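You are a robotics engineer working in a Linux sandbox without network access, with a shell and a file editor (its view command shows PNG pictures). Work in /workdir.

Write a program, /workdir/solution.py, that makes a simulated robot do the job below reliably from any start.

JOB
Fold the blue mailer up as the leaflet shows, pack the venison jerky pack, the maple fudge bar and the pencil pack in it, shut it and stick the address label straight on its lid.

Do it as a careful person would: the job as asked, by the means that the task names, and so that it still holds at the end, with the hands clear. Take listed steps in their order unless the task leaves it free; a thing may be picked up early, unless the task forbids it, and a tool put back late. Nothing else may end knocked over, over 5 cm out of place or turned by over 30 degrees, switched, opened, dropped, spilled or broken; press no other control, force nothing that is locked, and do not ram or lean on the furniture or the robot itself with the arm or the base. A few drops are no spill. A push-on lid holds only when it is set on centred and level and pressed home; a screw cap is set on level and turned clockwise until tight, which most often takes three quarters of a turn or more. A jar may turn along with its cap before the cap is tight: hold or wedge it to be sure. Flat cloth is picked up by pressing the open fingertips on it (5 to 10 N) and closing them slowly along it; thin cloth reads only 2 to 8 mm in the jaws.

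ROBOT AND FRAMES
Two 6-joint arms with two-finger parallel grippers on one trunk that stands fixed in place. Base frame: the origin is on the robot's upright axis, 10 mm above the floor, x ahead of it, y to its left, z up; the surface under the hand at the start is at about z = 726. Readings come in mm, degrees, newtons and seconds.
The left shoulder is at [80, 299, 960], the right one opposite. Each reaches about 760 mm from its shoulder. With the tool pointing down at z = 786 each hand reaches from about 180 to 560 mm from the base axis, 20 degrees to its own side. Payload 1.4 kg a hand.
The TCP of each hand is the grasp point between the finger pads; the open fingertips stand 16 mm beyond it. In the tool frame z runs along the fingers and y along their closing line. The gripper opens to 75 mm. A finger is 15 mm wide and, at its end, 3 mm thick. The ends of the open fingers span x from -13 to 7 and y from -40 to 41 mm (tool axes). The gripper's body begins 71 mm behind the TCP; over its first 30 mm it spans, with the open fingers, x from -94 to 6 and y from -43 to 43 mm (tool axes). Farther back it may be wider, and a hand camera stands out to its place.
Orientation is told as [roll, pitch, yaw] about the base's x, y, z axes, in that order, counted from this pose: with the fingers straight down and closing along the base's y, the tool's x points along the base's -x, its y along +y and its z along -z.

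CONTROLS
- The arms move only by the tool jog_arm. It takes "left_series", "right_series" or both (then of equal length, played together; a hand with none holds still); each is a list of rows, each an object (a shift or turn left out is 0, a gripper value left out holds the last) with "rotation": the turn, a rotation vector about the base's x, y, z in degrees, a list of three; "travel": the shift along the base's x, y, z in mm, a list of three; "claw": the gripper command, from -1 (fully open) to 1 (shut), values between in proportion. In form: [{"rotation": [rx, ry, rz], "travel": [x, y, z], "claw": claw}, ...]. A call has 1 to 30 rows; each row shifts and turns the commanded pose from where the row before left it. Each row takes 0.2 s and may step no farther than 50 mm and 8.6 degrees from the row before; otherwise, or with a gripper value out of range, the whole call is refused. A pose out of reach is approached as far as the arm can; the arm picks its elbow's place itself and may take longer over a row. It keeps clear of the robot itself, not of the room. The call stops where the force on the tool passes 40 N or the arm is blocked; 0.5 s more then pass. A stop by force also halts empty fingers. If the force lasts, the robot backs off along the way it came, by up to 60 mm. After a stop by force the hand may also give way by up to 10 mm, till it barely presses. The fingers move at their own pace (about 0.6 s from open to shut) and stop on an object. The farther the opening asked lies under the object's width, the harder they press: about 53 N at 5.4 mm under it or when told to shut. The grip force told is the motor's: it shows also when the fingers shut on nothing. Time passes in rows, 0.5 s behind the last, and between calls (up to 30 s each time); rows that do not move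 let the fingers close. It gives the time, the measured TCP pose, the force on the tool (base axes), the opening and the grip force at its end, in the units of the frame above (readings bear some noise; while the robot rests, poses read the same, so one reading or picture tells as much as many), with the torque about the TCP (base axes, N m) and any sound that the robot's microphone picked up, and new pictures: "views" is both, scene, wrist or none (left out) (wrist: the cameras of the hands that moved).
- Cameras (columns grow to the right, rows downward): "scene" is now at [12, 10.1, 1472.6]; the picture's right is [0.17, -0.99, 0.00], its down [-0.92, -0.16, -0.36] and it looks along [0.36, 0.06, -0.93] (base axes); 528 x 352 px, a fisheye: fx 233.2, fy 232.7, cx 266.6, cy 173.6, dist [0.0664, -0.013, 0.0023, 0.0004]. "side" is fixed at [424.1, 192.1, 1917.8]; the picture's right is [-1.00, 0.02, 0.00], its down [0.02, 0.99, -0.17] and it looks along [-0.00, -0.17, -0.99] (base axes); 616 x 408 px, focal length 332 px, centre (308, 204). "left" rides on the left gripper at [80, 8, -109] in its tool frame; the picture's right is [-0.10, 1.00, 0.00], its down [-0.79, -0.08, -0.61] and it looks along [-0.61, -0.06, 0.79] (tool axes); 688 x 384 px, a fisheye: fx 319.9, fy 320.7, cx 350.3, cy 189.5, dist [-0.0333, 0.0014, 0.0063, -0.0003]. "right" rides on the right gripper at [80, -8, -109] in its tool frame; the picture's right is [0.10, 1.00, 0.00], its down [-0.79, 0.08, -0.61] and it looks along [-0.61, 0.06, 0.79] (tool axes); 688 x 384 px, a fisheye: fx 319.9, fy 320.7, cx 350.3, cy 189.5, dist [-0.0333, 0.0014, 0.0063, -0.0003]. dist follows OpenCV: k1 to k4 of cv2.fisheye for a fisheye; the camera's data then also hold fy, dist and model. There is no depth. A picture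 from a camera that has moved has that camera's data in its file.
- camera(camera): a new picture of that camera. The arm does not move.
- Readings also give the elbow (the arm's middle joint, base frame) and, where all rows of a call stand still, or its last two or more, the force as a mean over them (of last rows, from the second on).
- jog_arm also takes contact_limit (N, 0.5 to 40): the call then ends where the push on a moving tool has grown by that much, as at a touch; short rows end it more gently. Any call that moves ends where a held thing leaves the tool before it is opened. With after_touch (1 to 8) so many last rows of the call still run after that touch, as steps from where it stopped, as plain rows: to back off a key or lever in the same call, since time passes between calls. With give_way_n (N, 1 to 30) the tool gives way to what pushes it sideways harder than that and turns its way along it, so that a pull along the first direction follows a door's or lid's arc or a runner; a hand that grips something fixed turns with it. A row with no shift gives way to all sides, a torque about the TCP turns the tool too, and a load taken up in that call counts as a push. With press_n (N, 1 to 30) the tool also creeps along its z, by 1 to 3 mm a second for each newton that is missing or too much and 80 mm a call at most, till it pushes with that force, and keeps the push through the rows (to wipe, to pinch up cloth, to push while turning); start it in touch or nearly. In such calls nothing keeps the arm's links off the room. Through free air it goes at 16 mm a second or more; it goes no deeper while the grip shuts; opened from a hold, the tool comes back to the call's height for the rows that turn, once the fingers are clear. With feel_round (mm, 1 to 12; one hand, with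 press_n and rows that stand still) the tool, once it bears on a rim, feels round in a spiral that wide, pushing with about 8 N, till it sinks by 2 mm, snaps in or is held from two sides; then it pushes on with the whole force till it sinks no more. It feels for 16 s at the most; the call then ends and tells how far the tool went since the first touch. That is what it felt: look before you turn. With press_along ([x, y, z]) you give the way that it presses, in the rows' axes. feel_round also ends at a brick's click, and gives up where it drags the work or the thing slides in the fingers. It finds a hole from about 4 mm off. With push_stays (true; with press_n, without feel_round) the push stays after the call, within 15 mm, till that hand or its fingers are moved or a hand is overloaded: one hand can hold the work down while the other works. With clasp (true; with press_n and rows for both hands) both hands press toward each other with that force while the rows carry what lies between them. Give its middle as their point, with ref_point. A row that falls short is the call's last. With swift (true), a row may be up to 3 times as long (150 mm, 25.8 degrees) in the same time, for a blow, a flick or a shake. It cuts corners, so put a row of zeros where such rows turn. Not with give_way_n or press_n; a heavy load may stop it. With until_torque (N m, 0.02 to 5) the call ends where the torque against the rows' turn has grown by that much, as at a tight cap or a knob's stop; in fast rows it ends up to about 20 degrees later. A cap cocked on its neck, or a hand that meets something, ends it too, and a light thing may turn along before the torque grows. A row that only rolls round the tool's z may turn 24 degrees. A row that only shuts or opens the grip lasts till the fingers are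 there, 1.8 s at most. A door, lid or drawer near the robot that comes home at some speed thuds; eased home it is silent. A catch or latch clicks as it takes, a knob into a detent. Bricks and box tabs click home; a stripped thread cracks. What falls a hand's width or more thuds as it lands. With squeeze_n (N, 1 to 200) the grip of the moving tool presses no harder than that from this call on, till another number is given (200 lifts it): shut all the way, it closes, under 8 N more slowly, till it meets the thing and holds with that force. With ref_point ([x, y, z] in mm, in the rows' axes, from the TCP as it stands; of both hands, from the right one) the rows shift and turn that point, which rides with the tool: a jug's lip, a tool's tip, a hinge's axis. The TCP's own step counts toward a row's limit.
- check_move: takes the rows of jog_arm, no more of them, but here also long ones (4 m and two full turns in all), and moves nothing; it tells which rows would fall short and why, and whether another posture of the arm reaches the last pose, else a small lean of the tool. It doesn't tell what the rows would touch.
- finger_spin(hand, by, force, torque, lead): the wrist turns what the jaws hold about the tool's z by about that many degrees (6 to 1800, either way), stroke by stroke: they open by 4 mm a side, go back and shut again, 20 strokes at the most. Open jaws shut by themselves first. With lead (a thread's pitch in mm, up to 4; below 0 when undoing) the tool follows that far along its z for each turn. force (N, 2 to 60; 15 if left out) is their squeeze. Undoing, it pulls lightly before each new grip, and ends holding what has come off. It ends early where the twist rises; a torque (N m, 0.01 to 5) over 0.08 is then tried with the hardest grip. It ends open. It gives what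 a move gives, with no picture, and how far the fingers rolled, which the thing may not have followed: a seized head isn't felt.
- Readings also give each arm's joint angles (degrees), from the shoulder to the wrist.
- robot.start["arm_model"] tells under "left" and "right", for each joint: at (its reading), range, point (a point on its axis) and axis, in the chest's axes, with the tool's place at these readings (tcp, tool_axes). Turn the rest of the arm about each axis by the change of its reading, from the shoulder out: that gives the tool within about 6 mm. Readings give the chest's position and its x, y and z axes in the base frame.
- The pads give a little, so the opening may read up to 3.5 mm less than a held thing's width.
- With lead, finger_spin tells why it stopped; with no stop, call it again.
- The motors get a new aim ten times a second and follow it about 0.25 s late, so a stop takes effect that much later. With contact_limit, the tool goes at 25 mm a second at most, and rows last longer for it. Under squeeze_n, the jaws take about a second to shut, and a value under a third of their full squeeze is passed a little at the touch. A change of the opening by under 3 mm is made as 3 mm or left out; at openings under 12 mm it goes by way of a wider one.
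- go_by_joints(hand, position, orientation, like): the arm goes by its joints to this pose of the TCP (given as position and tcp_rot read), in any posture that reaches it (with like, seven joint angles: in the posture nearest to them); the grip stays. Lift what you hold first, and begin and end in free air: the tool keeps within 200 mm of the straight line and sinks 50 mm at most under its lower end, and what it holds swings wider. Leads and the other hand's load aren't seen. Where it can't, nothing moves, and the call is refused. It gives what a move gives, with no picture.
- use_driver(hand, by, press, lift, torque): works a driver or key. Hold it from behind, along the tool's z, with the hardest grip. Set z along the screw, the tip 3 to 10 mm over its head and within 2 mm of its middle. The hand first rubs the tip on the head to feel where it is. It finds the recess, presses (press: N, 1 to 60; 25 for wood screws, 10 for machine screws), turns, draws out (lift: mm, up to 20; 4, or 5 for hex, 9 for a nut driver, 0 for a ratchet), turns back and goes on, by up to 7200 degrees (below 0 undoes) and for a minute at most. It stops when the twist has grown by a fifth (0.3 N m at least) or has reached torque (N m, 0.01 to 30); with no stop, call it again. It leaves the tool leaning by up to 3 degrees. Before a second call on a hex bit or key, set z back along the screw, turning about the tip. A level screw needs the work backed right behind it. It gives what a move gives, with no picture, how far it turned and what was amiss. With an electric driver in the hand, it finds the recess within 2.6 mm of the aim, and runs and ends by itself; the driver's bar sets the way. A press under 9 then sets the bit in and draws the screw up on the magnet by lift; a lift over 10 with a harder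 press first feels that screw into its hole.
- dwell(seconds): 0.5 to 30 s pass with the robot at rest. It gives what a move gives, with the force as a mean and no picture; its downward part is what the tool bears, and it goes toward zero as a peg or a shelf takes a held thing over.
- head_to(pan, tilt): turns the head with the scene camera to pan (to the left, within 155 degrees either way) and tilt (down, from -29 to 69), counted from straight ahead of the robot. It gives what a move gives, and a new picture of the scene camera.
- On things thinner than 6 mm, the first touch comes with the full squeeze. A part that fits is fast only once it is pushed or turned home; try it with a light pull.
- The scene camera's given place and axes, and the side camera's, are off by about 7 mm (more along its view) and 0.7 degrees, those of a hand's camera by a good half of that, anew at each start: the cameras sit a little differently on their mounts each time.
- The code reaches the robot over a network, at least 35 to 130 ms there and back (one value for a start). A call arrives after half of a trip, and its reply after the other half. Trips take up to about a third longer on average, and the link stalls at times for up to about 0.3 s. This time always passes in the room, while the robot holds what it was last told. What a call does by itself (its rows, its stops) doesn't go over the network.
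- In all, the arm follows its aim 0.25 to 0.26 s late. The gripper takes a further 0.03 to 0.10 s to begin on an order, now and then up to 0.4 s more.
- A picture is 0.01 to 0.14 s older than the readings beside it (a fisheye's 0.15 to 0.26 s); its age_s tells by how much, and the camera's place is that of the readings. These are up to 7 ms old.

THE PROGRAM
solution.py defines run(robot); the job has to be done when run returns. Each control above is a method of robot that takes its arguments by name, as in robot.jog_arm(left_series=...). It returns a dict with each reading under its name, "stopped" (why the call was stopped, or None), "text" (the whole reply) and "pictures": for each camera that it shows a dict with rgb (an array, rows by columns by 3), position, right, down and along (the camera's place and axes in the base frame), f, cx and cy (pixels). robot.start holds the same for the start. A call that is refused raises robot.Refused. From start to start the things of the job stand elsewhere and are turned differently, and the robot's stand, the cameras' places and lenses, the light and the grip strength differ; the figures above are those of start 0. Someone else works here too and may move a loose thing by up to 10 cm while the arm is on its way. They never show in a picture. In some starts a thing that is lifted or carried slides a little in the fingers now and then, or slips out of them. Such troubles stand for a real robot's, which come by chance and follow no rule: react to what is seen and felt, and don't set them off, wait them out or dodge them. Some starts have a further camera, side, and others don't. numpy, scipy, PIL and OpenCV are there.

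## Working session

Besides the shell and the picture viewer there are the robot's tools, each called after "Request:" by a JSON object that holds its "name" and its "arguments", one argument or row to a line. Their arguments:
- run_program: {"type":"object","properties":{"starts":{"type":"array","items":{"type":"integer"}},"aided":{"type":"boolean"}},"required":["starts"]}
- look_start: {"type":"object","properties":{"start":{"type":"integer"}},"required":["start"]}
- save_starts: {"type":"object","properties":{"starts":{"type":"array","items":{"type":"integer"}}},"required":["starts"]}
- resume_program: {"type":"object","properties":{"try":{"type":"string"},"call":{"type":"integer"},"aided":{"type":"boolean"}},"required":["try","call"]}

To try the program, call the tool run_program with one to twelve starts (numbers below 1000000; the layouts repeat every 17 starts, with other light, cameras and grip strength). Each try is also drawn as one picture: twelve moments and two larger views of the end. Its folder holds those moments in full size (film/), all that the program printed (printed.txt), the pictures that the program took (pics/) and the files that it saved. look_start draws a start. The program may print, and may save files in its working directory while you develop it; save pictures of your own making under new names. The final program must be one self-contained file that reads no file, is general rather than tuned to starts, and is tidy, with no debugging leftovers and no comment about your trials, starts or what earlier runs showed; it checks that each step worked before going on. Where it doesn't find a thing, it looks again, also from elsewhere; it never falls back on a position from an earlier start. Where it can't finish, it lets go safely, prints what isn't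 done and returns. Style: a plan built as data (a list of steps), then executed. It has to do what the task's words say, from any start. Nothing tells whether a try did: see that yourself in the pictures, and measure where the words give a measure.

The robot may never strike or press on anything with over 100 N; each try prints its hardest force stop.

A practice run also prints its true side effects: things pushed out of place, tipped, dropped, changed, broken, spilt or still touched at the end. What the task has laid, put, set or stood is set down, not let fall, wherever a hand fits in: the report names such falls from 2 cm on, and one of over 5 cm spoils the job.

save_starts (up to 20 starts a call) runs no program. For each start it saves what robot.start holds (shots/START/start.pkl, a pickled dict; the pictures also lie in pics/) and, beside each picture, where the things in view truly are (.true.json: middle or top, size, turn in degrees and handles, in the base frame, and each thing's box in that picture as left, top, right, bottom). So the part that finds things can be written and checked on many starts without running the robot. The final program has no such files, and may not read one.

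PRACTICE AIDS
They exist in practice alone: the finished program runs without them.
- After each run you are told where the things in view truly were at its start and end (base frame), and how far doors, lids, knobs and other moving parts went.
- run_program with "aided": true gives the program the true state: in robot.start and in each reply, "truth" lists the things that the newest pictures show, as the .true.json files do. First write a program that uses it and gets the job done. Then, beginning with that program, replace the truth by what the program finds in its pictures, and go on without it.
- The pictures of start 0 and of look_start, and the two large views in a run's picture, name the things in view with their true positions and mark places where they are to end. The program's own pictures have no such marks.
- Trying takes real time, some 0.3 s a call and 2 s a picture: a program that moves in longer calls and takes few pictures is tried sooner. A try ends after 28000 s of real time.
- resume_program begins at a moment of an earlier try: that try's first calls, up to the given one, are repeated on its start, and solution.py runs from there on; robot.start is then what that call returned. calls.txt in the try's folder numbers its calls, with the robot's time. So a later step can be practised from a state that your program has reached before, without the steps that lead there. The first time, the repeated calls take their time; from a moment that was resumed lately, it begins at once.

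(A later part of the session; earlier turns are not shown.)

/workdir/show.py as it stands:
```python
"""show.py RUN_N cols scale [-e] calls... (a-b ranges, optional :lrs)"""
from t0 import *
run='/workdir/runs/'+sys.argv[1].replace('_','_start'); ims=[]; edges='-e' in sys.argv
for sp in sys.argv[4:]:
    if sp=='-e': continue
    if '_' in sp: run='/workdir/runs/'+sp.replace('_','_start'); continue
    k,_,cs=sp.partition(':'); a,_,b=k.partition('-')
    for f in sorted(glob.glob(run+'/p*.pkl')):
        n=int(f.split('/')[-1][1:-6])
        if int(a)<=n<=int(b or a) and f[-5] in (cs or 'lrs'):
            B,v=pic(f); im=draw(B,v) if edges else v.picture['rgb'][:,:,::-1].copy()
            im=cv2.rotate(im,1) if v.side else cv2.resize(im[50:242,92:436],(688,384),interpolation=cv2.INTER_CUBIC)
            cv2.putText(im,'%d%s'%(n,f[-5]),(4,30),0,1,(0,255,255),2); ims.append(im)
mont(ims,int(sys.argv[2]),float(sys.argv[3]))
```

View /workdir/v/a.png

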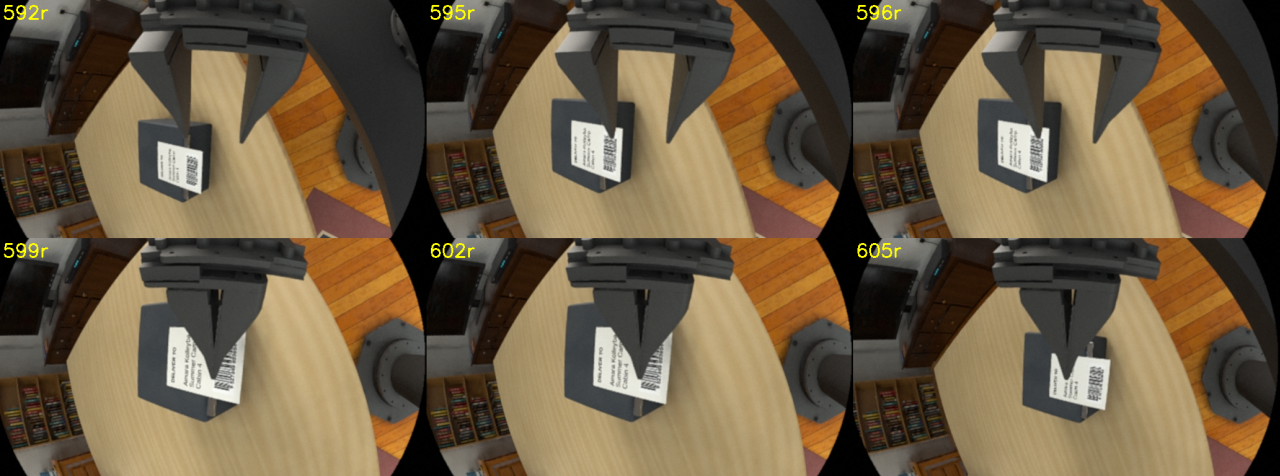

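```bash
cd /workdir; for r in 053 054; do d=$(ls -d runs/${r}_*); cat $d/log.txt | sed -E 's/ +/ /g' | cut -c1-170 | head -16; done; grep -E "^ +62[0-6] " runs/069_start4/log.txt | cut -c1-200 | tail -5;  python3 show.py 069_4 3 0.62 622:r 629-631
```

```text
112 t379 pre r at [ -1. -63.6 72.3] err [-1. -1.3 1.3] F [-0.2 -0.2 1. ] g 39.9
 bw=91 rfe=90
113 t381 in r at [ 0.3 -31.2 72.1] err [ 0.3 -1.6 0.1] F [-2.6 -1.9 0.5] g 20.1
114 t384 grip r at [ -7.9 -21.6 91.1] err [-7.9 -0.6 15.6] F [ 3.6 -5.8 11.1] g 0.3
 addres[393.0, -381.0, 813.0] y-92.0 t0
115 t385 l15 r at [ -5.1 -21.3 94.3] err [-5.1 -0.3 4.3] F [ 3.6 2. -0.4] g 0.3
 addres[393.0, -383.0, 814.0] y-91.0 t2
116 t387 l35 r at [ -1.1 -14.6 109.7] err [-1.1 0.4 -0.3] F [ 0.3 0.1 -2.4] g 0.3
 addres[399.0, -389.0, 822.0] y-91.0 t27
117 t389 l60 r at [ -0.9 -5.8 134.9] err [-0.9 -0.8 -0.1] F [ 0.3 -0.6 -2.2] g 0.3
 addres[401.0, -390.0, 834.0] y-91.0 t49
118 t391 l100 r at [ -0.8 -4.8 174.3] err [-0.8 0.2 -0.7] F [ 0.5 0.2 -1.7] g 0.3
 addres[395.0, -390.0, 868.0] y-91.0 t62
119 t395 above l at [-90.3 10.5 130.2] err [-0.3 0.5 0.2] F [-3. -5.3 0.6] g 0.0
119 t395 above r at [ 13.8 -29.3 125.6] err [-1.2 -1.3 0.6] F [0.4 0. 2.5] g 0.3
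 addres[466.0, -40.0, 830.0] y-86.0 t37 llw=89 row=90
120 t397 z90 r at [ 13.6 -31.2 105.5] err [-1.4 -1.2 -0.5] F [ 1. 1.1 -0.1] g 0.3
 addres[468.0, -40.0, 818.0] y-86.0 t22
121 t398 z80 r at [ 14.4 -34.2 94.5] err [-0.6 -1.2 0.5] F [0. 1. 2.9] g 0.3
 addres[467.0, -41.0, 813.0] y-86.0 t13
122 t402 press l at [16.9 34.9 80.5] err [1.9 2.9 2.5] F [-1.7 -2.4 10.7] g 0.0
 addres[467.0, -41.0, 812.0] y-86.0 t18 blue m[461.0, -19.0, 727.0] y-82.0 t0 lbe=90
123 t403 open r at [ 14.4 -33.2 97.3] err [-0.6 -0.2 0.3] F [-0.3 -0.2 -2.4] g 10.2
 addres[466.0, -41.0, 811.0] y-86.0 t16
124 t406 back r at [ 13.8 -71.5 102.6] err [-1.2 -1.5 -2.4] F [-0.1 1.3 -3. ] g 10.2
 addres[464.0, -42.0, 800.0] y-86.0 t1
125 t408 off l at [-60.3 14. 128.5] err [-0.3 4. -1.5] F [ 3.1 4.4 -0.3] g 0.0
125 t408 off r at [ 14.7 -86.5 120.9] err [-0.3 -1.5 0.9] F [ 0.8 1.2 -2. ] g 10.2
 addres[464.0, -42.0, 799.0] y-86.0 t2
      623 addr[398, -338, 828] y-127 t0
      624 addr[399, -338, 829] y-126 t0 ['stopped in row 3 (right hand): the force on the tool passed its limit at 57 N (the readings are from after the stop); the commanded pose is now the measured o
   624 inspect 1.00 [488.2   9.  740.  -75.2] err [-0.8  0.  -2.  -0.2] lwt 90/93 liw 90/86 fit 0.97
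      625 addr[400, -338, 829] y-126 t0
      626 addr[407, -125, 912] y72 t85
```

View /workdir/v/a.png

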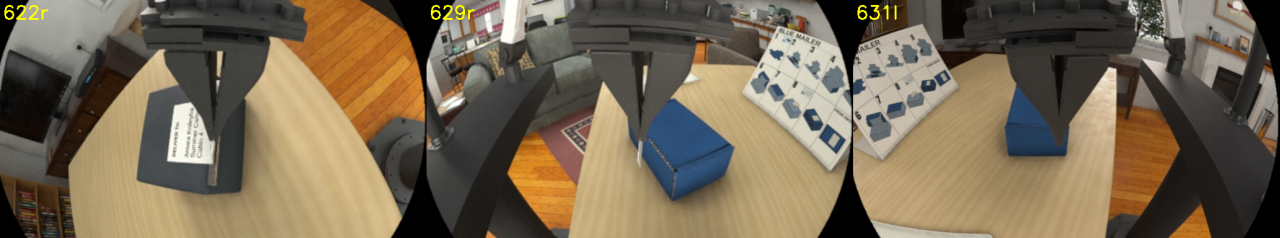

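```bash
cd /workdir; ls; wc -l src/*
```

```text
__pycache__
all.sh
cal.pkl
clut.py
dry.py
ed.py
exp
fake.py
fit0.py
fit1.py
fit2.py
fit3.py
fitc.py
fitc0.py
fitk.py
hand.py
kin.py
lay.py
lg.sh
mk.py
mk.sh
mont.py
pics
reach.py
res.sh
runs
shots
show.py
sl.py
solution.py
src
start0
t0.py
t1.py
t2.py
t3.py
t4.py
t5.py
t6.py
t7.py
t8.py
t9.py
t9b.py
tq.py
v
vis0.py
zoom.py
  298 src/a_geom.py
  334 src/b_see.py
  253 src/c_move.py
  129 src/d_things.py
  367 src/e_job.py
  447 src/f_plan.py
   95 src/z_dev.py
 1923 total
```

```bash
cd /workdir; cat src/f_plan.py
```

```text
# ---------------------------------------------------------------- the acts of each step

go, fly, peek, sight, expect, grip, holds, take, release, look_for = (partial(act, verb) for verb in (
    "move", "travel", "peek", "sight", "expect", "grip", "holds", "take", "release", "look_for"))
ONE_CARD = (0.7, 9)


def pause(side, seconds):
    return Aim(side, rows=round(5 * seconds))


def swing(hinge, flat, up=UP):
    """Places on a flap that turns about its hinge from `flat` toward `up`, or `behind` it."""
    def place(angle, radius, behind=0.0):
        c, s = np.cos(angle * RAD), np.sin(angle * RAD)
        return hinge + np.multiply(flat, radius * c + behind * s) + np.multiply(up, radius * s - behind * c)

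    return place


def sweep(start, end, pitch):
    return np.linspace(start, end, int(np.ceil(abs(end - start) / pitch)) + 1)


def press(side, place, force):
    return go(Aim(side, place + 7 * UP), Aim(side, place, pace=4), Aim(side, push=down(force)))


def over(side, place, rise=80):
    """A shut hand above the place where it is to hold the mailer down."""
    return Aim(side, place + rise * UP, hold_rot(0, 15, side * 22), 0, TIP)


def lift_off(side, place, rise=80):
    return go(Aim(side, push=NO_PUSH), Aim(side, place + rise * UP))


def pinch_up(side, part, place, outward, rot, finger):
    """Press one fingertip down by a crease, catch the flap's edge with the other, and rock it up."""
    width = 2 * abs(finger[1])
    return [fly(Aim(side, place + 45 * UP, rot(3.2), width, finger)), peek(side),
            press(side, place, 22),
            go(Aim(side, place - 2 * np.array(outward), jaws=width - 18), pause(side, 1.2),
               Aim(side, rot=rot(-2), rows=18), squeeze_n=9),
            go(Aim(side, rot=rot(-35)), pause(side, 4)), expect({part: 20}),
            go(Aim(side, jaws=OPEN, rows=3), Aim(side, rot=rot(-10), push=NO_PUSH),
               Aim(side, place + 4 * np.array(outward) + 50 * UP), squeeze_n=200)]


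def start_front(job):
    return pinch_up(RIGHT, "front", [55, -61, 2.5], [0, -1, 0], lambda lean: hold_rot(90, lean), [0, -37.5, 16])


def fold_front(job):
    """Push the wall far over, so that it springs back to upright."""
    wall, hold, now = swing([55, -59, 1.5], [0, -1, 0]), [-70, 45, 3], job.belief.angle("front")

    def pushing(angle):
        rot = rot_y(25) @ hold_rot(90, np.interp(angle, [20, 90], [8, 0]))
        return Aim(RIGHT, wall(angle, 65 + (angle - 20) / 14, 1) - 13 * UP, rot, OPEN, [0, 37.5, 16])

    first = np.clip(now - 15, 20, 80)
    entry = pushing(first).at + [0, -16, -4]
    return [fly(pushing(first)._replace(at=entry + 55 * UP), over(LEFT, hold)), peek(LEFT, RIGHT),
            press(LEFT, hold, 30),
            go(Aim(RIGHT, entry, pace=12), Aim(RIGHT, entry + [0, 14, 0], pace=6), *map(pushing, sweep(first, 90, 10))),
            go(*[Aim(RIGHT, wall(a, 59, 1.5), push=wall(a, 0, -7) - wall(a, 0)) for a in sweep(100, 163, 10)],
               pause(RIGHT, 5)),
            expect({"front": 92, ("front ear", LEFT): -38, ("front ear", RIGHT): -38}),
            go(*[Aim(RIGHT, wall(a, 59, 1.5), push=NO_PUSH) for a in sweep(150, 85, 20)], Aim(RIGHT, [55, -75, 110])),
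            lift_off(LEFT, hold)]


def fold_front_ear(side, job):
    part, hold = ("front ear", side), [-side * 125, 25, 3]
    tilt = rot_x(90 - job.belief.angle("front"))
    ear, now = swing([side * 95, -59, 1.5] + tilt @ (43.5 * UP), [side, 0, 0], [0, 1, 0]), job.belief.angle(part)

    def holding(angle, rise=0, **more):
        return Aim(side, ear(angle, 35) + rise * UP, hold_rot(side * (max(angle, 12) - 90)), **more)

    first = max(now, 12)
    return [fly(holding(now, 65, jaws=OPEN if now < 30 else 30, point=TIP), over(-side, hold)), peek(LEFT, RIGHT),
            press(-side, hold, 30), go(holding(now, pace=20)),
            go(holding(first, jaws=14, rows=4)), grip([side], 12, ONE_CARD, "the ear"),
            go(*map(holding, sweep(first, 144, 6)), pause(side, 5)), expect({part: 87}),
            go(*map(holding, sweep(138, 90, 6)), Aim(side, jaws=20, rows=2), holding(90, 65), squeeze_n=200),
            lift_off(-side, hold)]


def start_back_ear(side, job):
    return pinch_up(side, ("back ear", side), [side * 86, 85, 2.5], [side, 0, 0],
                    lambda lean: rot_y(side * lean) @ hold_rot(0, 24), [6, side * 35, 16])


def fold_back_ear(side, job):
    part, hold = ("back ear", side), [-side * 55, 80, 3]
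    ear, first = swing([side * 95, 85, 1.5], [side, 0, 0]), np.clip(job.belief.angle(part) - 15, 20, 80)
    rot = rot_y(side * 10) @ hold_rot(0, 20)

    def pushing(angle):
        return Aim(side, ear(angle, 50 + (angle - 20) / 18, 1) - 11 * UP, rot, 60, [6, -side * 30, 16])

    entry = pushing(first).at + [side * 14, 0, -2.7]
    return [fly(pushing(first)._replace(at=entry + 45 * UP), over(-side, hold)), peek(LEFT, RIGHT),
            press(-side, hold, 20),
            go(Aim(side, entry, pace=12), Aim(side, entry - [side * 13, 0, 0], pace=6), *map(pushing, sweep(first, 90, 10))),
            go(*[Aim(side, ear(a, 43)) for a in sweep(100, 150, 10)], pause(side, 5)), expect({part: 88}),
            go(*[Aim(side, ear(a, 43, 1.5)) for a in sweep(140, 80, 20)], Aim(side, [side * 110, 85, 100])),
            lift_off(-side, hold)]


def crank(side, angle, lean, rise=0, **more):
    """A hand at a back ear, by which it turns the back wall."""
    place = swing([side * 95, 59, 1.5], [0, 1, 0])(angle + 40, 46)
    return Aim(side, place + rise * np.array([0, -0.3, 1]), hold_rot(0, lean), **more)


def take_crank(side, angle, lean):
    return [fly(crank(side, angle, lean, 55, jaws=34, point=TIP)), peek(side),
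            go(crank(side, angle, lean, pace=15)), grip([side], 200, ONE_CARD, "the back ear")]


def at_wall(side, u, z, lean=None, jaws=None, **more):
    """A hand in the middle of a side wall, its wrist leaning outward."""
    return Aim(side, np.array([side * u, -4, z]), None if lean is None else rot_y(side * lean) @ hold_rot(0, 30), jaws, **more)


def seat_tabs(side, force):
    """Squeeze the inner wall's foot over its slots, then press on the wall's top with the palm."""
    return [go(at_wall(side, 91, 16, 0, 18, pace=10), pause(side, 0.2), at_wall(side, 95, 16, 0, 0), pause(side, 0.6),
               at_wall(side, 96, 16, -4, rows=3), pause(side, 0.6)),
            go(at_wall(side, 95, 16, 0, 14, rows=2), pause(side, 0.4), at_wall(side, 95, 9, pace=3),
               Aim(side, push=down(force)), pause(side, 1.6))]


def roll_wall(side, meanwhile=()):
    """With a finger under the flap: raise the outer wall, bend the rest over the ears, and press the tabs home."""
    outer, inner = swing([98, 0, 1.5], [1, 0, 0]), swing([98, 0, 74.5], UP, [-1, 0, 0])

    def straddle(inside, outside=None, **more):
        across = np.array([65, -37.5]) if outside is None else np.subtract(outside, inside)
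        jaws = min(norm(across), OPEN)
        return at_wall(side, *(inside + unit(across) * jaws / 2), np.arctan2(-across[1], across[0]) / RAD, jaws, **more)

    return [go(*[at_wall(side, *outer(angle, 130)[::2], pace=12) for angle in sweep(20, 50, 10)],
               *[at_wall(side, *outer(angle, 128)[::2], 30, pace=15) for angle in sweep(60, 97, 10)]),
            expect({("outer", side): 90}),
            go(at_wall(side, *inner(30, 52)[::2], pace=3), pause(side, 1.6)),
            go(straddle(inner(30, 52)[::2], rows=4, pace=3), pause(side, 0.4),
               straddle(inner(45, 52)[::2], pace=3), pause(side, 1.6)),
            go(*[straddle(inner(angle, 52)[::2], pace=5) for angle in (60, 75)]), *meanwhile,
            expect({("ridge", side): 90, ("inner", side): 90, ("front ear", side): 90, ("back ear", side): 90}),
            go(straddle((44, 72), (104, 42), pace=5), straddle((47, 50), (99, 34), pace=6),
               straddle((58, 28), (99, 24), pace=6), straddle((68, 15), (100, 15), pace=6), pause(side, 0.4)),
            *seat_tabs(side, 18)]


def fold_left_wall(job):
    """The hands crank the back wall up by turns.  The right one keeps hold of it,
    and lifts the blank so that the left one gets under the side flap."""
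    now = job.belief.angle("back")
    taken = 55 if now < 35 else min(now, 86)

    def holding(angle, **more):
        return crank(RIGHT, angle, angle - min(taken, 50), **more)

    raising = take_crank(RIGHT, taken, taken - min(taken, 50))
    if now < 35:
        raising = [*take_crank(LEFT, now, 0), go(*[crank(LEFT, angle, angle - now) for angle in sweep(now, taken, 5)]),
                   expect({"back": taken}), *raising, go(Aim(LEFT, jaws=30, rows=3), crank(LEFT, taken, 35, 55))]
    lifted = holding(92, pace=12)
    return [*raising, go(*map(holding, sweep(taken, 92, 5))), expect({"back": 90}),
            fly(at_wall(LEFT, 275, 30, 40, 0, point=TIP)),
            go(lifted._replace(at=lifted.at + 45 * UP, rot=rot_y(4) @ lifted.rot)),
            go(at_wall(LEFT, 265, 12, pace=15), at_wall(LEFT, 228, 11, pace=15), at_wall(LEFT, 229, 18),
               holding(86, pace=12), Aim(RIGHT, push=down(8))),
            holds(RIGHT, ONE_CARD, "the back ear"), expect({("outer", LEFT): 9, "back": 86}), peek(LEFT, HEAD),
            *roll_wall(LEFT, [go(holding(91, push=down(12)))]),
            go([Aim(side, jaws=jaws, push=NO_PUSH, rows=3) for side, jaws in ((LEFT, 30), (RIGHT, 14))],
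               [at_wall(LEFT, 95, 110), holding(91, rise=65)])]


def fold_right_wall(job):
    """The left hand tips the box by its left wall so that the right gets under its flap."""
    return [fly(at_wall(LEFT, 95, 105, 0, 34, point=TIP), at_wall(RIGHT, 266, 60, 30, 0, point=TIP)), peek(LEFT, RIGHT),
            go(at_wall(LEFT, 95, 35, pace=20)), grip([LEFT], 200, (5, 13), "the left wall"),
            go(at_wall(LEFT, 103, 37, 14), at_wall(RIGHT, 255, 50), at_wall(RIGHT, 215, 50, pace=15),
               [at_wall(RIGHT, 220, 48), at_wall(LEFT, 95, 35, 0, rows=12)], Aim(LEFT, push=down(15))),
            *roll_wall(RIGHT),
            go([Aim(side, jaws=30, push=NO_PUSH, rows=3) for side in SIDES], [at_wall(side, 95, 110) for side in SIDES])]


def press_tabs(side, job):
    return [fly(at_wall(side, 93, 105, 0, 40, point=TIP)), peek(side), go(at_wall(side, 88, 16, pace=15)), *seat_tabs(side, 27),
            go(Aim(side, jaws=30, push=NO_PUSH, rows=3), at_wall(side, 95, 110))]


def nearer_hand(frame):
    return LEFT if frame.origin[1] > 0 else RIGHT


def approach(thing, aim, frame):
    """Come near a thing, and find it anew on the way."""
    return [fly(backed(aim, 120), frame=frame), sight(aim.side, thing),
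            go(backed(aim, 60), pause(aim.side, 0.4), frame=frame), sight(aim.side, thing)]


def slide(pack, distance, job):
    """Press on a pack with the fingertips and slide it sideways."""
    frame = job.places[pack]
    aim, _ = job.easiest([Aim(nearer_hand(frame), (pack.size[2] - 4) * UP, rot_z(flip) @ hold_rot(0, lean), 40, CORNER)
                          for lean in (10, 25, 35, 45) for flip in (0, 180)], frame)
    slid = aim._replace(at=aim.at + [0, distance, 0])
    return [fly(backed(aim, 60), frame=frame),
            go(aim._replace(pace=8), slid._replace(pace=6), backed(slid, 70), frame=frame), look_for(pack)]


def lay_in(pack, aim, job):
    """Put the pack on the stack, with the wrist leaning away from the open lid."""
    side, (_, width, height) = aim.side, pack.size
    level = CARD + height * len(job.facts.intersection(PACKS))
    laid = Aim(side, np.array([0, 7, level + aim.at[2] + 5]),
               hold_rot(side * 90, 12, side * np.arcsin(abs(aim.rot[0, 2])) / RAD), point=TIP)
    return [fly(backed(laid, 125 - level), load=[(x, 0, 12, 24) for x in (-40, 0, 40)]),
            holds(side, (width - 8, width + 8), f"the {pack.name}"), peek(-side, HEAD),
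            go(backed(laid, 15, pace=15), laid._replace(pace=4)), release(Aim(side, jaws=width + 9, rows=4)),
            go(backed(laid, 20, pace=8), backed(laid, 110 - level))]


def pack_in(pack, job):
    if job.taken:
        return lay_in(*job.taken, job)
    if pack not in job.places:
        return [look_for(pack)]
    frame, width = job.places[pack], pack.size[1]
    side = nearer_hand(frame)
    aim, spare = job.easiest(
        [Aim(side, (3 + abs(front) / 2) * UP, rot_z(flip) @ hold_rot(side * 90, front, side * along), width + 22, TIP)
         for front in (0, 5, -5, 10, -10) for along in (10, 20) for flip in (0, 180)], frame)
    toward = frame.to_local(shoulder(side))[:2]
    far = spare < 6 and norm(toward) > 520
    for other in [other for other in PACKS if other != pack and other in job.places and other not in job.facts]:
        half = np.divide(other.size, 2)
        u, v, _ = frame.to_local(job.places[other].to_base(lattice(-half, half, 8))).T
        if (crowding := v[(abs(u) < 18) & (abs(v) < width / 2 + 15)]).size:
            return slide(pack, -30 * np.sign(crowding.mean()), job)
        if far and np.any((abs(u) < 60) & (abs(v - 65 * np.sign(toward[1])) < 45)):
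            return pack_in(other, job)
    if far:
        return slide(pack, 85 * np.sign(toward[1]), job)
    return [*approach(pack, aim, frame), go(backed(aim, 25), aim._replace(pace=7), frame=frame),
            take(pack, aim, 6, (width - 8, width + 8)),
            go(backed(aim, 25, jaws=0, pace=7), backed(aim, 110, jaws=0), frame=frame),
            *lay_in(pack, aim, job)]


def is_packed(pack, job):
    """Note the packs that show inside the box; the next one laid in will hide them."""
    inside = region(job.belief.frame, [-86, -55], [86, 55])
    for some, view in itertools.product(PACKS, job.views):
        colour, shown = view.from_above(pack_colour(view, some), job.belief.table + 30)
        if (colour * shown * inside).sum() * MAP_PITCH ** 2 > 0.3 * some.size[0] * some.size[1]:
            job.facts.add(some)
    return pack in job.facts


LID_HINGE = np.array([0, 59, 74.5])


def on_lid(u, lid, radius, above=0.0):
    return swing(LID_HINGE + [u, 0, 0], UP, [0, -1, 0])(lid, radius, above)


def on_tuck(lid, tuck, radius, above=0.0):
    return swing(on_lid(0, lid, 114.5), UP, [0, -1, 0])(lid + tuck, radius, above)


def at_tuck(place, lean=15, **more):
    """The corner of the shut right fingertip, at a place beside the thumb notch."""
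    return Aim(RIGHT, np.add(place, [30, 0, 0]), hold_rot(90, lean, 30), 0, CORNER, **more)


def at_wing(side, fold, lid, out=48, high=66, **more):
    place = swing([side * 87, 0, high], [side, 0, 0], [0, -1, 0])(fold, out)
    return Aim(side, LID_HINGE + rot_x(lid) @ place, rot_x(lid) @ rot_z(side * (90 - fold)) @ hold_rot(0, 29), point=TIP, **more)


def leave_wing(side):
    return go(at_wing(side, 92, 45, jaws=12, rows=3), at_wing(side, 92, 45, 50, 100), Aim(side, [side * 125, -40, 115]),
              Aim(side, [side * 190, -30, 165], hold_rot(side * 20, 30)))


def lower_lid(job):
    """Fold both wings and lead them into the box.  The right hand then takes over
    at the tuck flap and holds the lid down till its crease has set."""
    lid, folds = min(job.belief.angle("lid"), 45), {side: job.belief.angle(("wing", side)) for side in SIDES}

    def wings(share, lid, **more):
        return [at_wing(side, now + share * (92 - now), lid, **more) for side, now in folds.items()]

    return [fly(*wings(0, lid, out=80, high=120, jaws=34)), peek(LEFT, RIGHT),
            go(wings(0, lid, pace=12)), grip(SIDES, 200, ONE_CARD, "the lid's wing"),
            go(*[wings(0, angle) for angle in sweep(lid, 0, 5)], *[wings(share, 0) for share in sweep(0, 1, 0.045)],
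               wings(1, 0, rows=8)),
            expect({("wing", side): 90 for side in SIDES}),
            go(*[wings(1, angle) for angle in sweep(0, 45, 3)]), expect({"lid": 60}),
            leave_wing(RIGHT),
            go(at_tuck([110, -45, 205]), at_tuck(on_tuck(45, 0, 38, 16)), at_tuck(on_tuck(45, 0, 38, 2), pace=8)),
            leave_wing(LEFT),
            go(*[at_tuck(on_tuck(angle, 0, 38, 2)) for angle in sweep(50, 90, 5)], pause(RIGHT, 5)),
            go(*[at_tuck(on_tuck(angle, 0, 38, 2)) for angle in sweep(85, 40, 5)])]


PIN = np.array([-95, 15, 76])


def pin_box(aim):
    """Pin the box down by its left wall, with the right hand at the aim."""
    return [fly(Aim(LEFT, PIN + [-25, 0, 50], hold_rot(0, 0, -20), 0, TIP), aim), peek(LEFT, RIGHT), press(LEFT, PIN, 25)]


def crease_tuck(job):
    """Press the lid flat and bend the tuck flap over the front wall's edge."""
    lid, tuck, bent = job.belief.angle("lid"), job.belief.angle("tuck"), swing([0, -60, 74], [0, -1, 0], -UP)
    return [*pin_box(at_tuck(on_tuck(lid, tuck, 42, 30))),
            go(*[at_tuck(on_tuck(angle, tuck, 42, 2), pace=12) for angle in sweep(lid, 88, 6)],
               *[at_tuck(bent(angle, 42, 5), 15 + angle / 4, pace=8) for angle in sweep(max(tuck, 10), 50, 10)],
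               pause(RIGHT, 4)),
            expect({"lid": 70, "tuck": 32}),
            go(at_tuck(bent(25, 50, 5), 20), at_tuck([0, -150, 70], 20, pace=12)),
            go(Aim(LEFT, push=NO_PUSH), Aim(LEFT, PIN + [-25, 0, 50]))]


def close_lid(start):
    return [go(*[Aim(LEFT, on_lid(-68, angle, 70, 3), pace=5) for angle in sweep(start, 90, 5)],
               Aim(LEFT, push=down(15)), pause(LEFT, 3)),
            expect({"lid": 91, "tuck": 89}), lift_off(LEFT, on_lid(-80, 90, 70), 60)]


def tuck_in(job):
    """Push the flap's edge back over the front wall and wedge it there with the
    fingertip, down which it slides into the box as the left hand shuts the lid."""
    edge = on_tuck(job.belief.angle("lid"), job.belief.angle("tuck"), 66) - LID_HINGE
    reach, bearing = norm(edge), np.arctan2(-edge[1], edge[2]) / RAD

    def pushing(radius, **more):
        angle = np.interp(radius, [128, max(reach - 10, 130)], [83, bearing])
        return at_tuck(on_lid(0, angle, radius) - [0, 1, 11], np.clip(angle - 65, -5, 22), **more)

    return [*pin_box(pushing(reach + 30)),
            go(pushing(reach + 8), *[pushing(radius, pace=5, push=[0, 3, 0]) for radius in sweep(reach - 3, 106, 8)],
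               pause(RIGHT, 3)),
            expect({"lid": 55, "tuck": 112}),
            go(at_tuck([0, -46, 62], 20, pace=5), at_tuck([0, -49, 60], 20, push=NO_PUSH)),
            go(Aim(LEFT, push=NO_PUSH), Aim(LEFT, [-115, 20, 110]), Aim(LEFT, [-115, 20, 160], hold_rot(0, 0, -28)),
               Aim(LEFT, on_lid(-68, 34, 70, 3)), *[Aim(LEFT, on_lid(-68, angle, 70, 3), pace=5) for angle in sweep(40, 64, 5)]),
            go([at_tuck([0, -54, 82], 20, pace=5), Aim(LEFT, on_lid(-68, 70, 70, 3))],
               at_tuck([0, -78, 100], 20), at_tuck([40, -90, 140], 20)),
            *close_lid(75)]


def press_lid(job):
    lid = job.belief.angle("lid")
    return [fly(Aim(LEFT, on_lid(-68, lid, 70, 45), hold_rot(0, 0, -28), 0, TIP)), peek(LEFT), *close_lid(lid - 5)]


def peel_label(aim, frame):
    """Pinch the end that overhangs the feeder; the hand rises as the jaws bend it up."""
    def upper_tip(v, z, jaws, **more):
        return aim._replace(at=[0, v, z] + rot_x(30) @ [0, -jaws / 2, 0], jaws=jaws, **more)

    return [*approach(LABEL, aim, frame),
            go(aim._replace(pace=15), upper_tip(-21, 5, 40, pace=6), upper_tip(-21, 5, 20, rows=3),
               upper_tip(-21, 8, 12, rows=2), upper_tip(-21, 13, 0, rows=2), frame=frame, squeeze_n=200),
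            take(LABEL, aim, 200, (0.15, 3)),
            go(upper_tip(-21, 16, 0), upper_tip(-15, 36, 0, pace=3), upper_tip(-5, 61, 0, pace=4),
               upper_tip(-20, 105, 0, pace=6), frame=frame)]


def lay_label(aim):
    """Lower the label till its far end lies on the lid, pin that end, let go, and press the rest down."""
    side, spots = aim.side, [np.array([LABEL_U, v, 76]) for v in (30, 0, -30)]

    def holding(v, z, lean=30, **more):
        return Aim(side, [LABEL_U, v, z], rot_x(lean) @ aim.rot, point=aim.point, **more)

    return [fly(holding(-37, 185, 15), load=[(-25, 0, 50, 45)]),
            fly(Aim(-side, [-side * 90, 10, 140], hold_rot(-side * 90, 0, -side * 30), 0, CORNER)),
            holds(side, (0.15, 3), "the label"), peek(-side),
            go(holding(-28, 125), holding(-30, 106, pace=4), holding(-33, 94, pace=3)),
            go(Aim(-side, spots[0] + 25 * UP)), press(-side, spots[0], 8),
            release(holding(-33, 97, jaws=12, rows=4)),
            go(holding(-70, 105, pace=4), holding(-85, 125), holding(-85, 150, 15)._replace(at=[side * 140, -70, 150])),
            *[some for last, spot in zip(spots, spots[1:]) for some in (
                lift_off(-side, last, 20), press(-side, spot, 8), go(pause(-side, 0.6)))],
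            lift_off(-side, spots[-1], 60)]


def stick_label(job):
    if job.taken:
        return lay_label(job.taken[1])
    if LABEL not in job.places:
        return [look_for(LABEL)]
    frame = job.places[LABEL]
    side = nearer_hand(frame)
    aim, _ = job.easiest([Aim(side, np.array([0, -62, -3]), hold_rot(-side * 90, 30, side * tilt), 40, [-8, 0, 16])
                          for tilt in (35, 28, 42, 20, 12)], frame, 130)
    return peel_label(aim, frame) + lay_label(aim)


def is_labelled(job):
    frame = job.belief.frame
    labels = [find_label(view, job.belief.table + LABEL_LEVEL, region(frame, [-55, -20], [55, 20])) for view in job.views]
    return any(label and abs(wrap(label.yaw - frame.yaw)) < 10 for label in labels)


LABEL_U = 20
UPRIGHT, SHUT = (82, 98), {"lid": (87, 100), "tuck": (70, 125)}
PLAN = [
    Step("find the blank and learn the arms' errors", lambda job: [act("calibrate")], test=lambda job: "calibrated" in job.facts),
    Step("lift the front wall's edge", start_front, {"front": (10, 120)}),
    Step("fold the front wall up", fold_front, {"front": (82, 105), **{("front ear", side): (-60, 120) for side in SIDES}}),
    *[Step(f"fold the {NAME[side]} front ear in", partial(fold_front_ear, side), {("front ear", side): (70, 110)})
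      for side in (RIGHT, LEFT)],
    *[step for side in (RIGHT, LEFT) for step in (
        Step(f"lift the {NAME[side]} back ear's edge", partial(start_back_ear, side), {("back ear", side): (10, 120)}),
        Step(f"fold the {NAME[side]} back ear in", partial(fold_back_ear, side), {("back ear", side): (70, 110)}))],
    Step("fold the back wall and the left wall", fold_left_wall, {"back": UPRIGHT, ("outer", LEFT): UPRIGHT}),
    Step("click the left wall's two tabs home", partial(press_tabs, LEFT), test=lambda job: job.clicks >= 2),
    Step("fold the right wall", fold_right_wall, {("outer", RIGHT): UPRIGHT}),
    Step("click the right wall's two tabs home", partial(press_tabs, RIGHT), test=lambda job: job.clicks >= 4),
    *[Step(f"pack the {pack.name}", partial(pack_in, pack), test=partial(is_packed, pack)) for pack in PACKS],
    Step("lead the lid's wings into the box", lower_lid, {"lid": (40, 100), **{("wing", side): (75, 110) for side in SIDES}}),
    Step("crease the tuck flap", crease_tuck, {"lid": (30, 100), "tuck": (22, 140)}),
    Step("tuck the flap in", tuck_in, {"lid": (72, 100), "tuck": (75, 125)}),
    Step("press the lid shut", press_lid, SHUT),
    Step("stick the address label on the lid", stick_label, test=is_labelled),
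    Step("leave the lid shut", press_lid, SHUT),
]


def run(robot):
    for step in Job(robot).perform(PLAN):
        print("Not done:", step.name)
```

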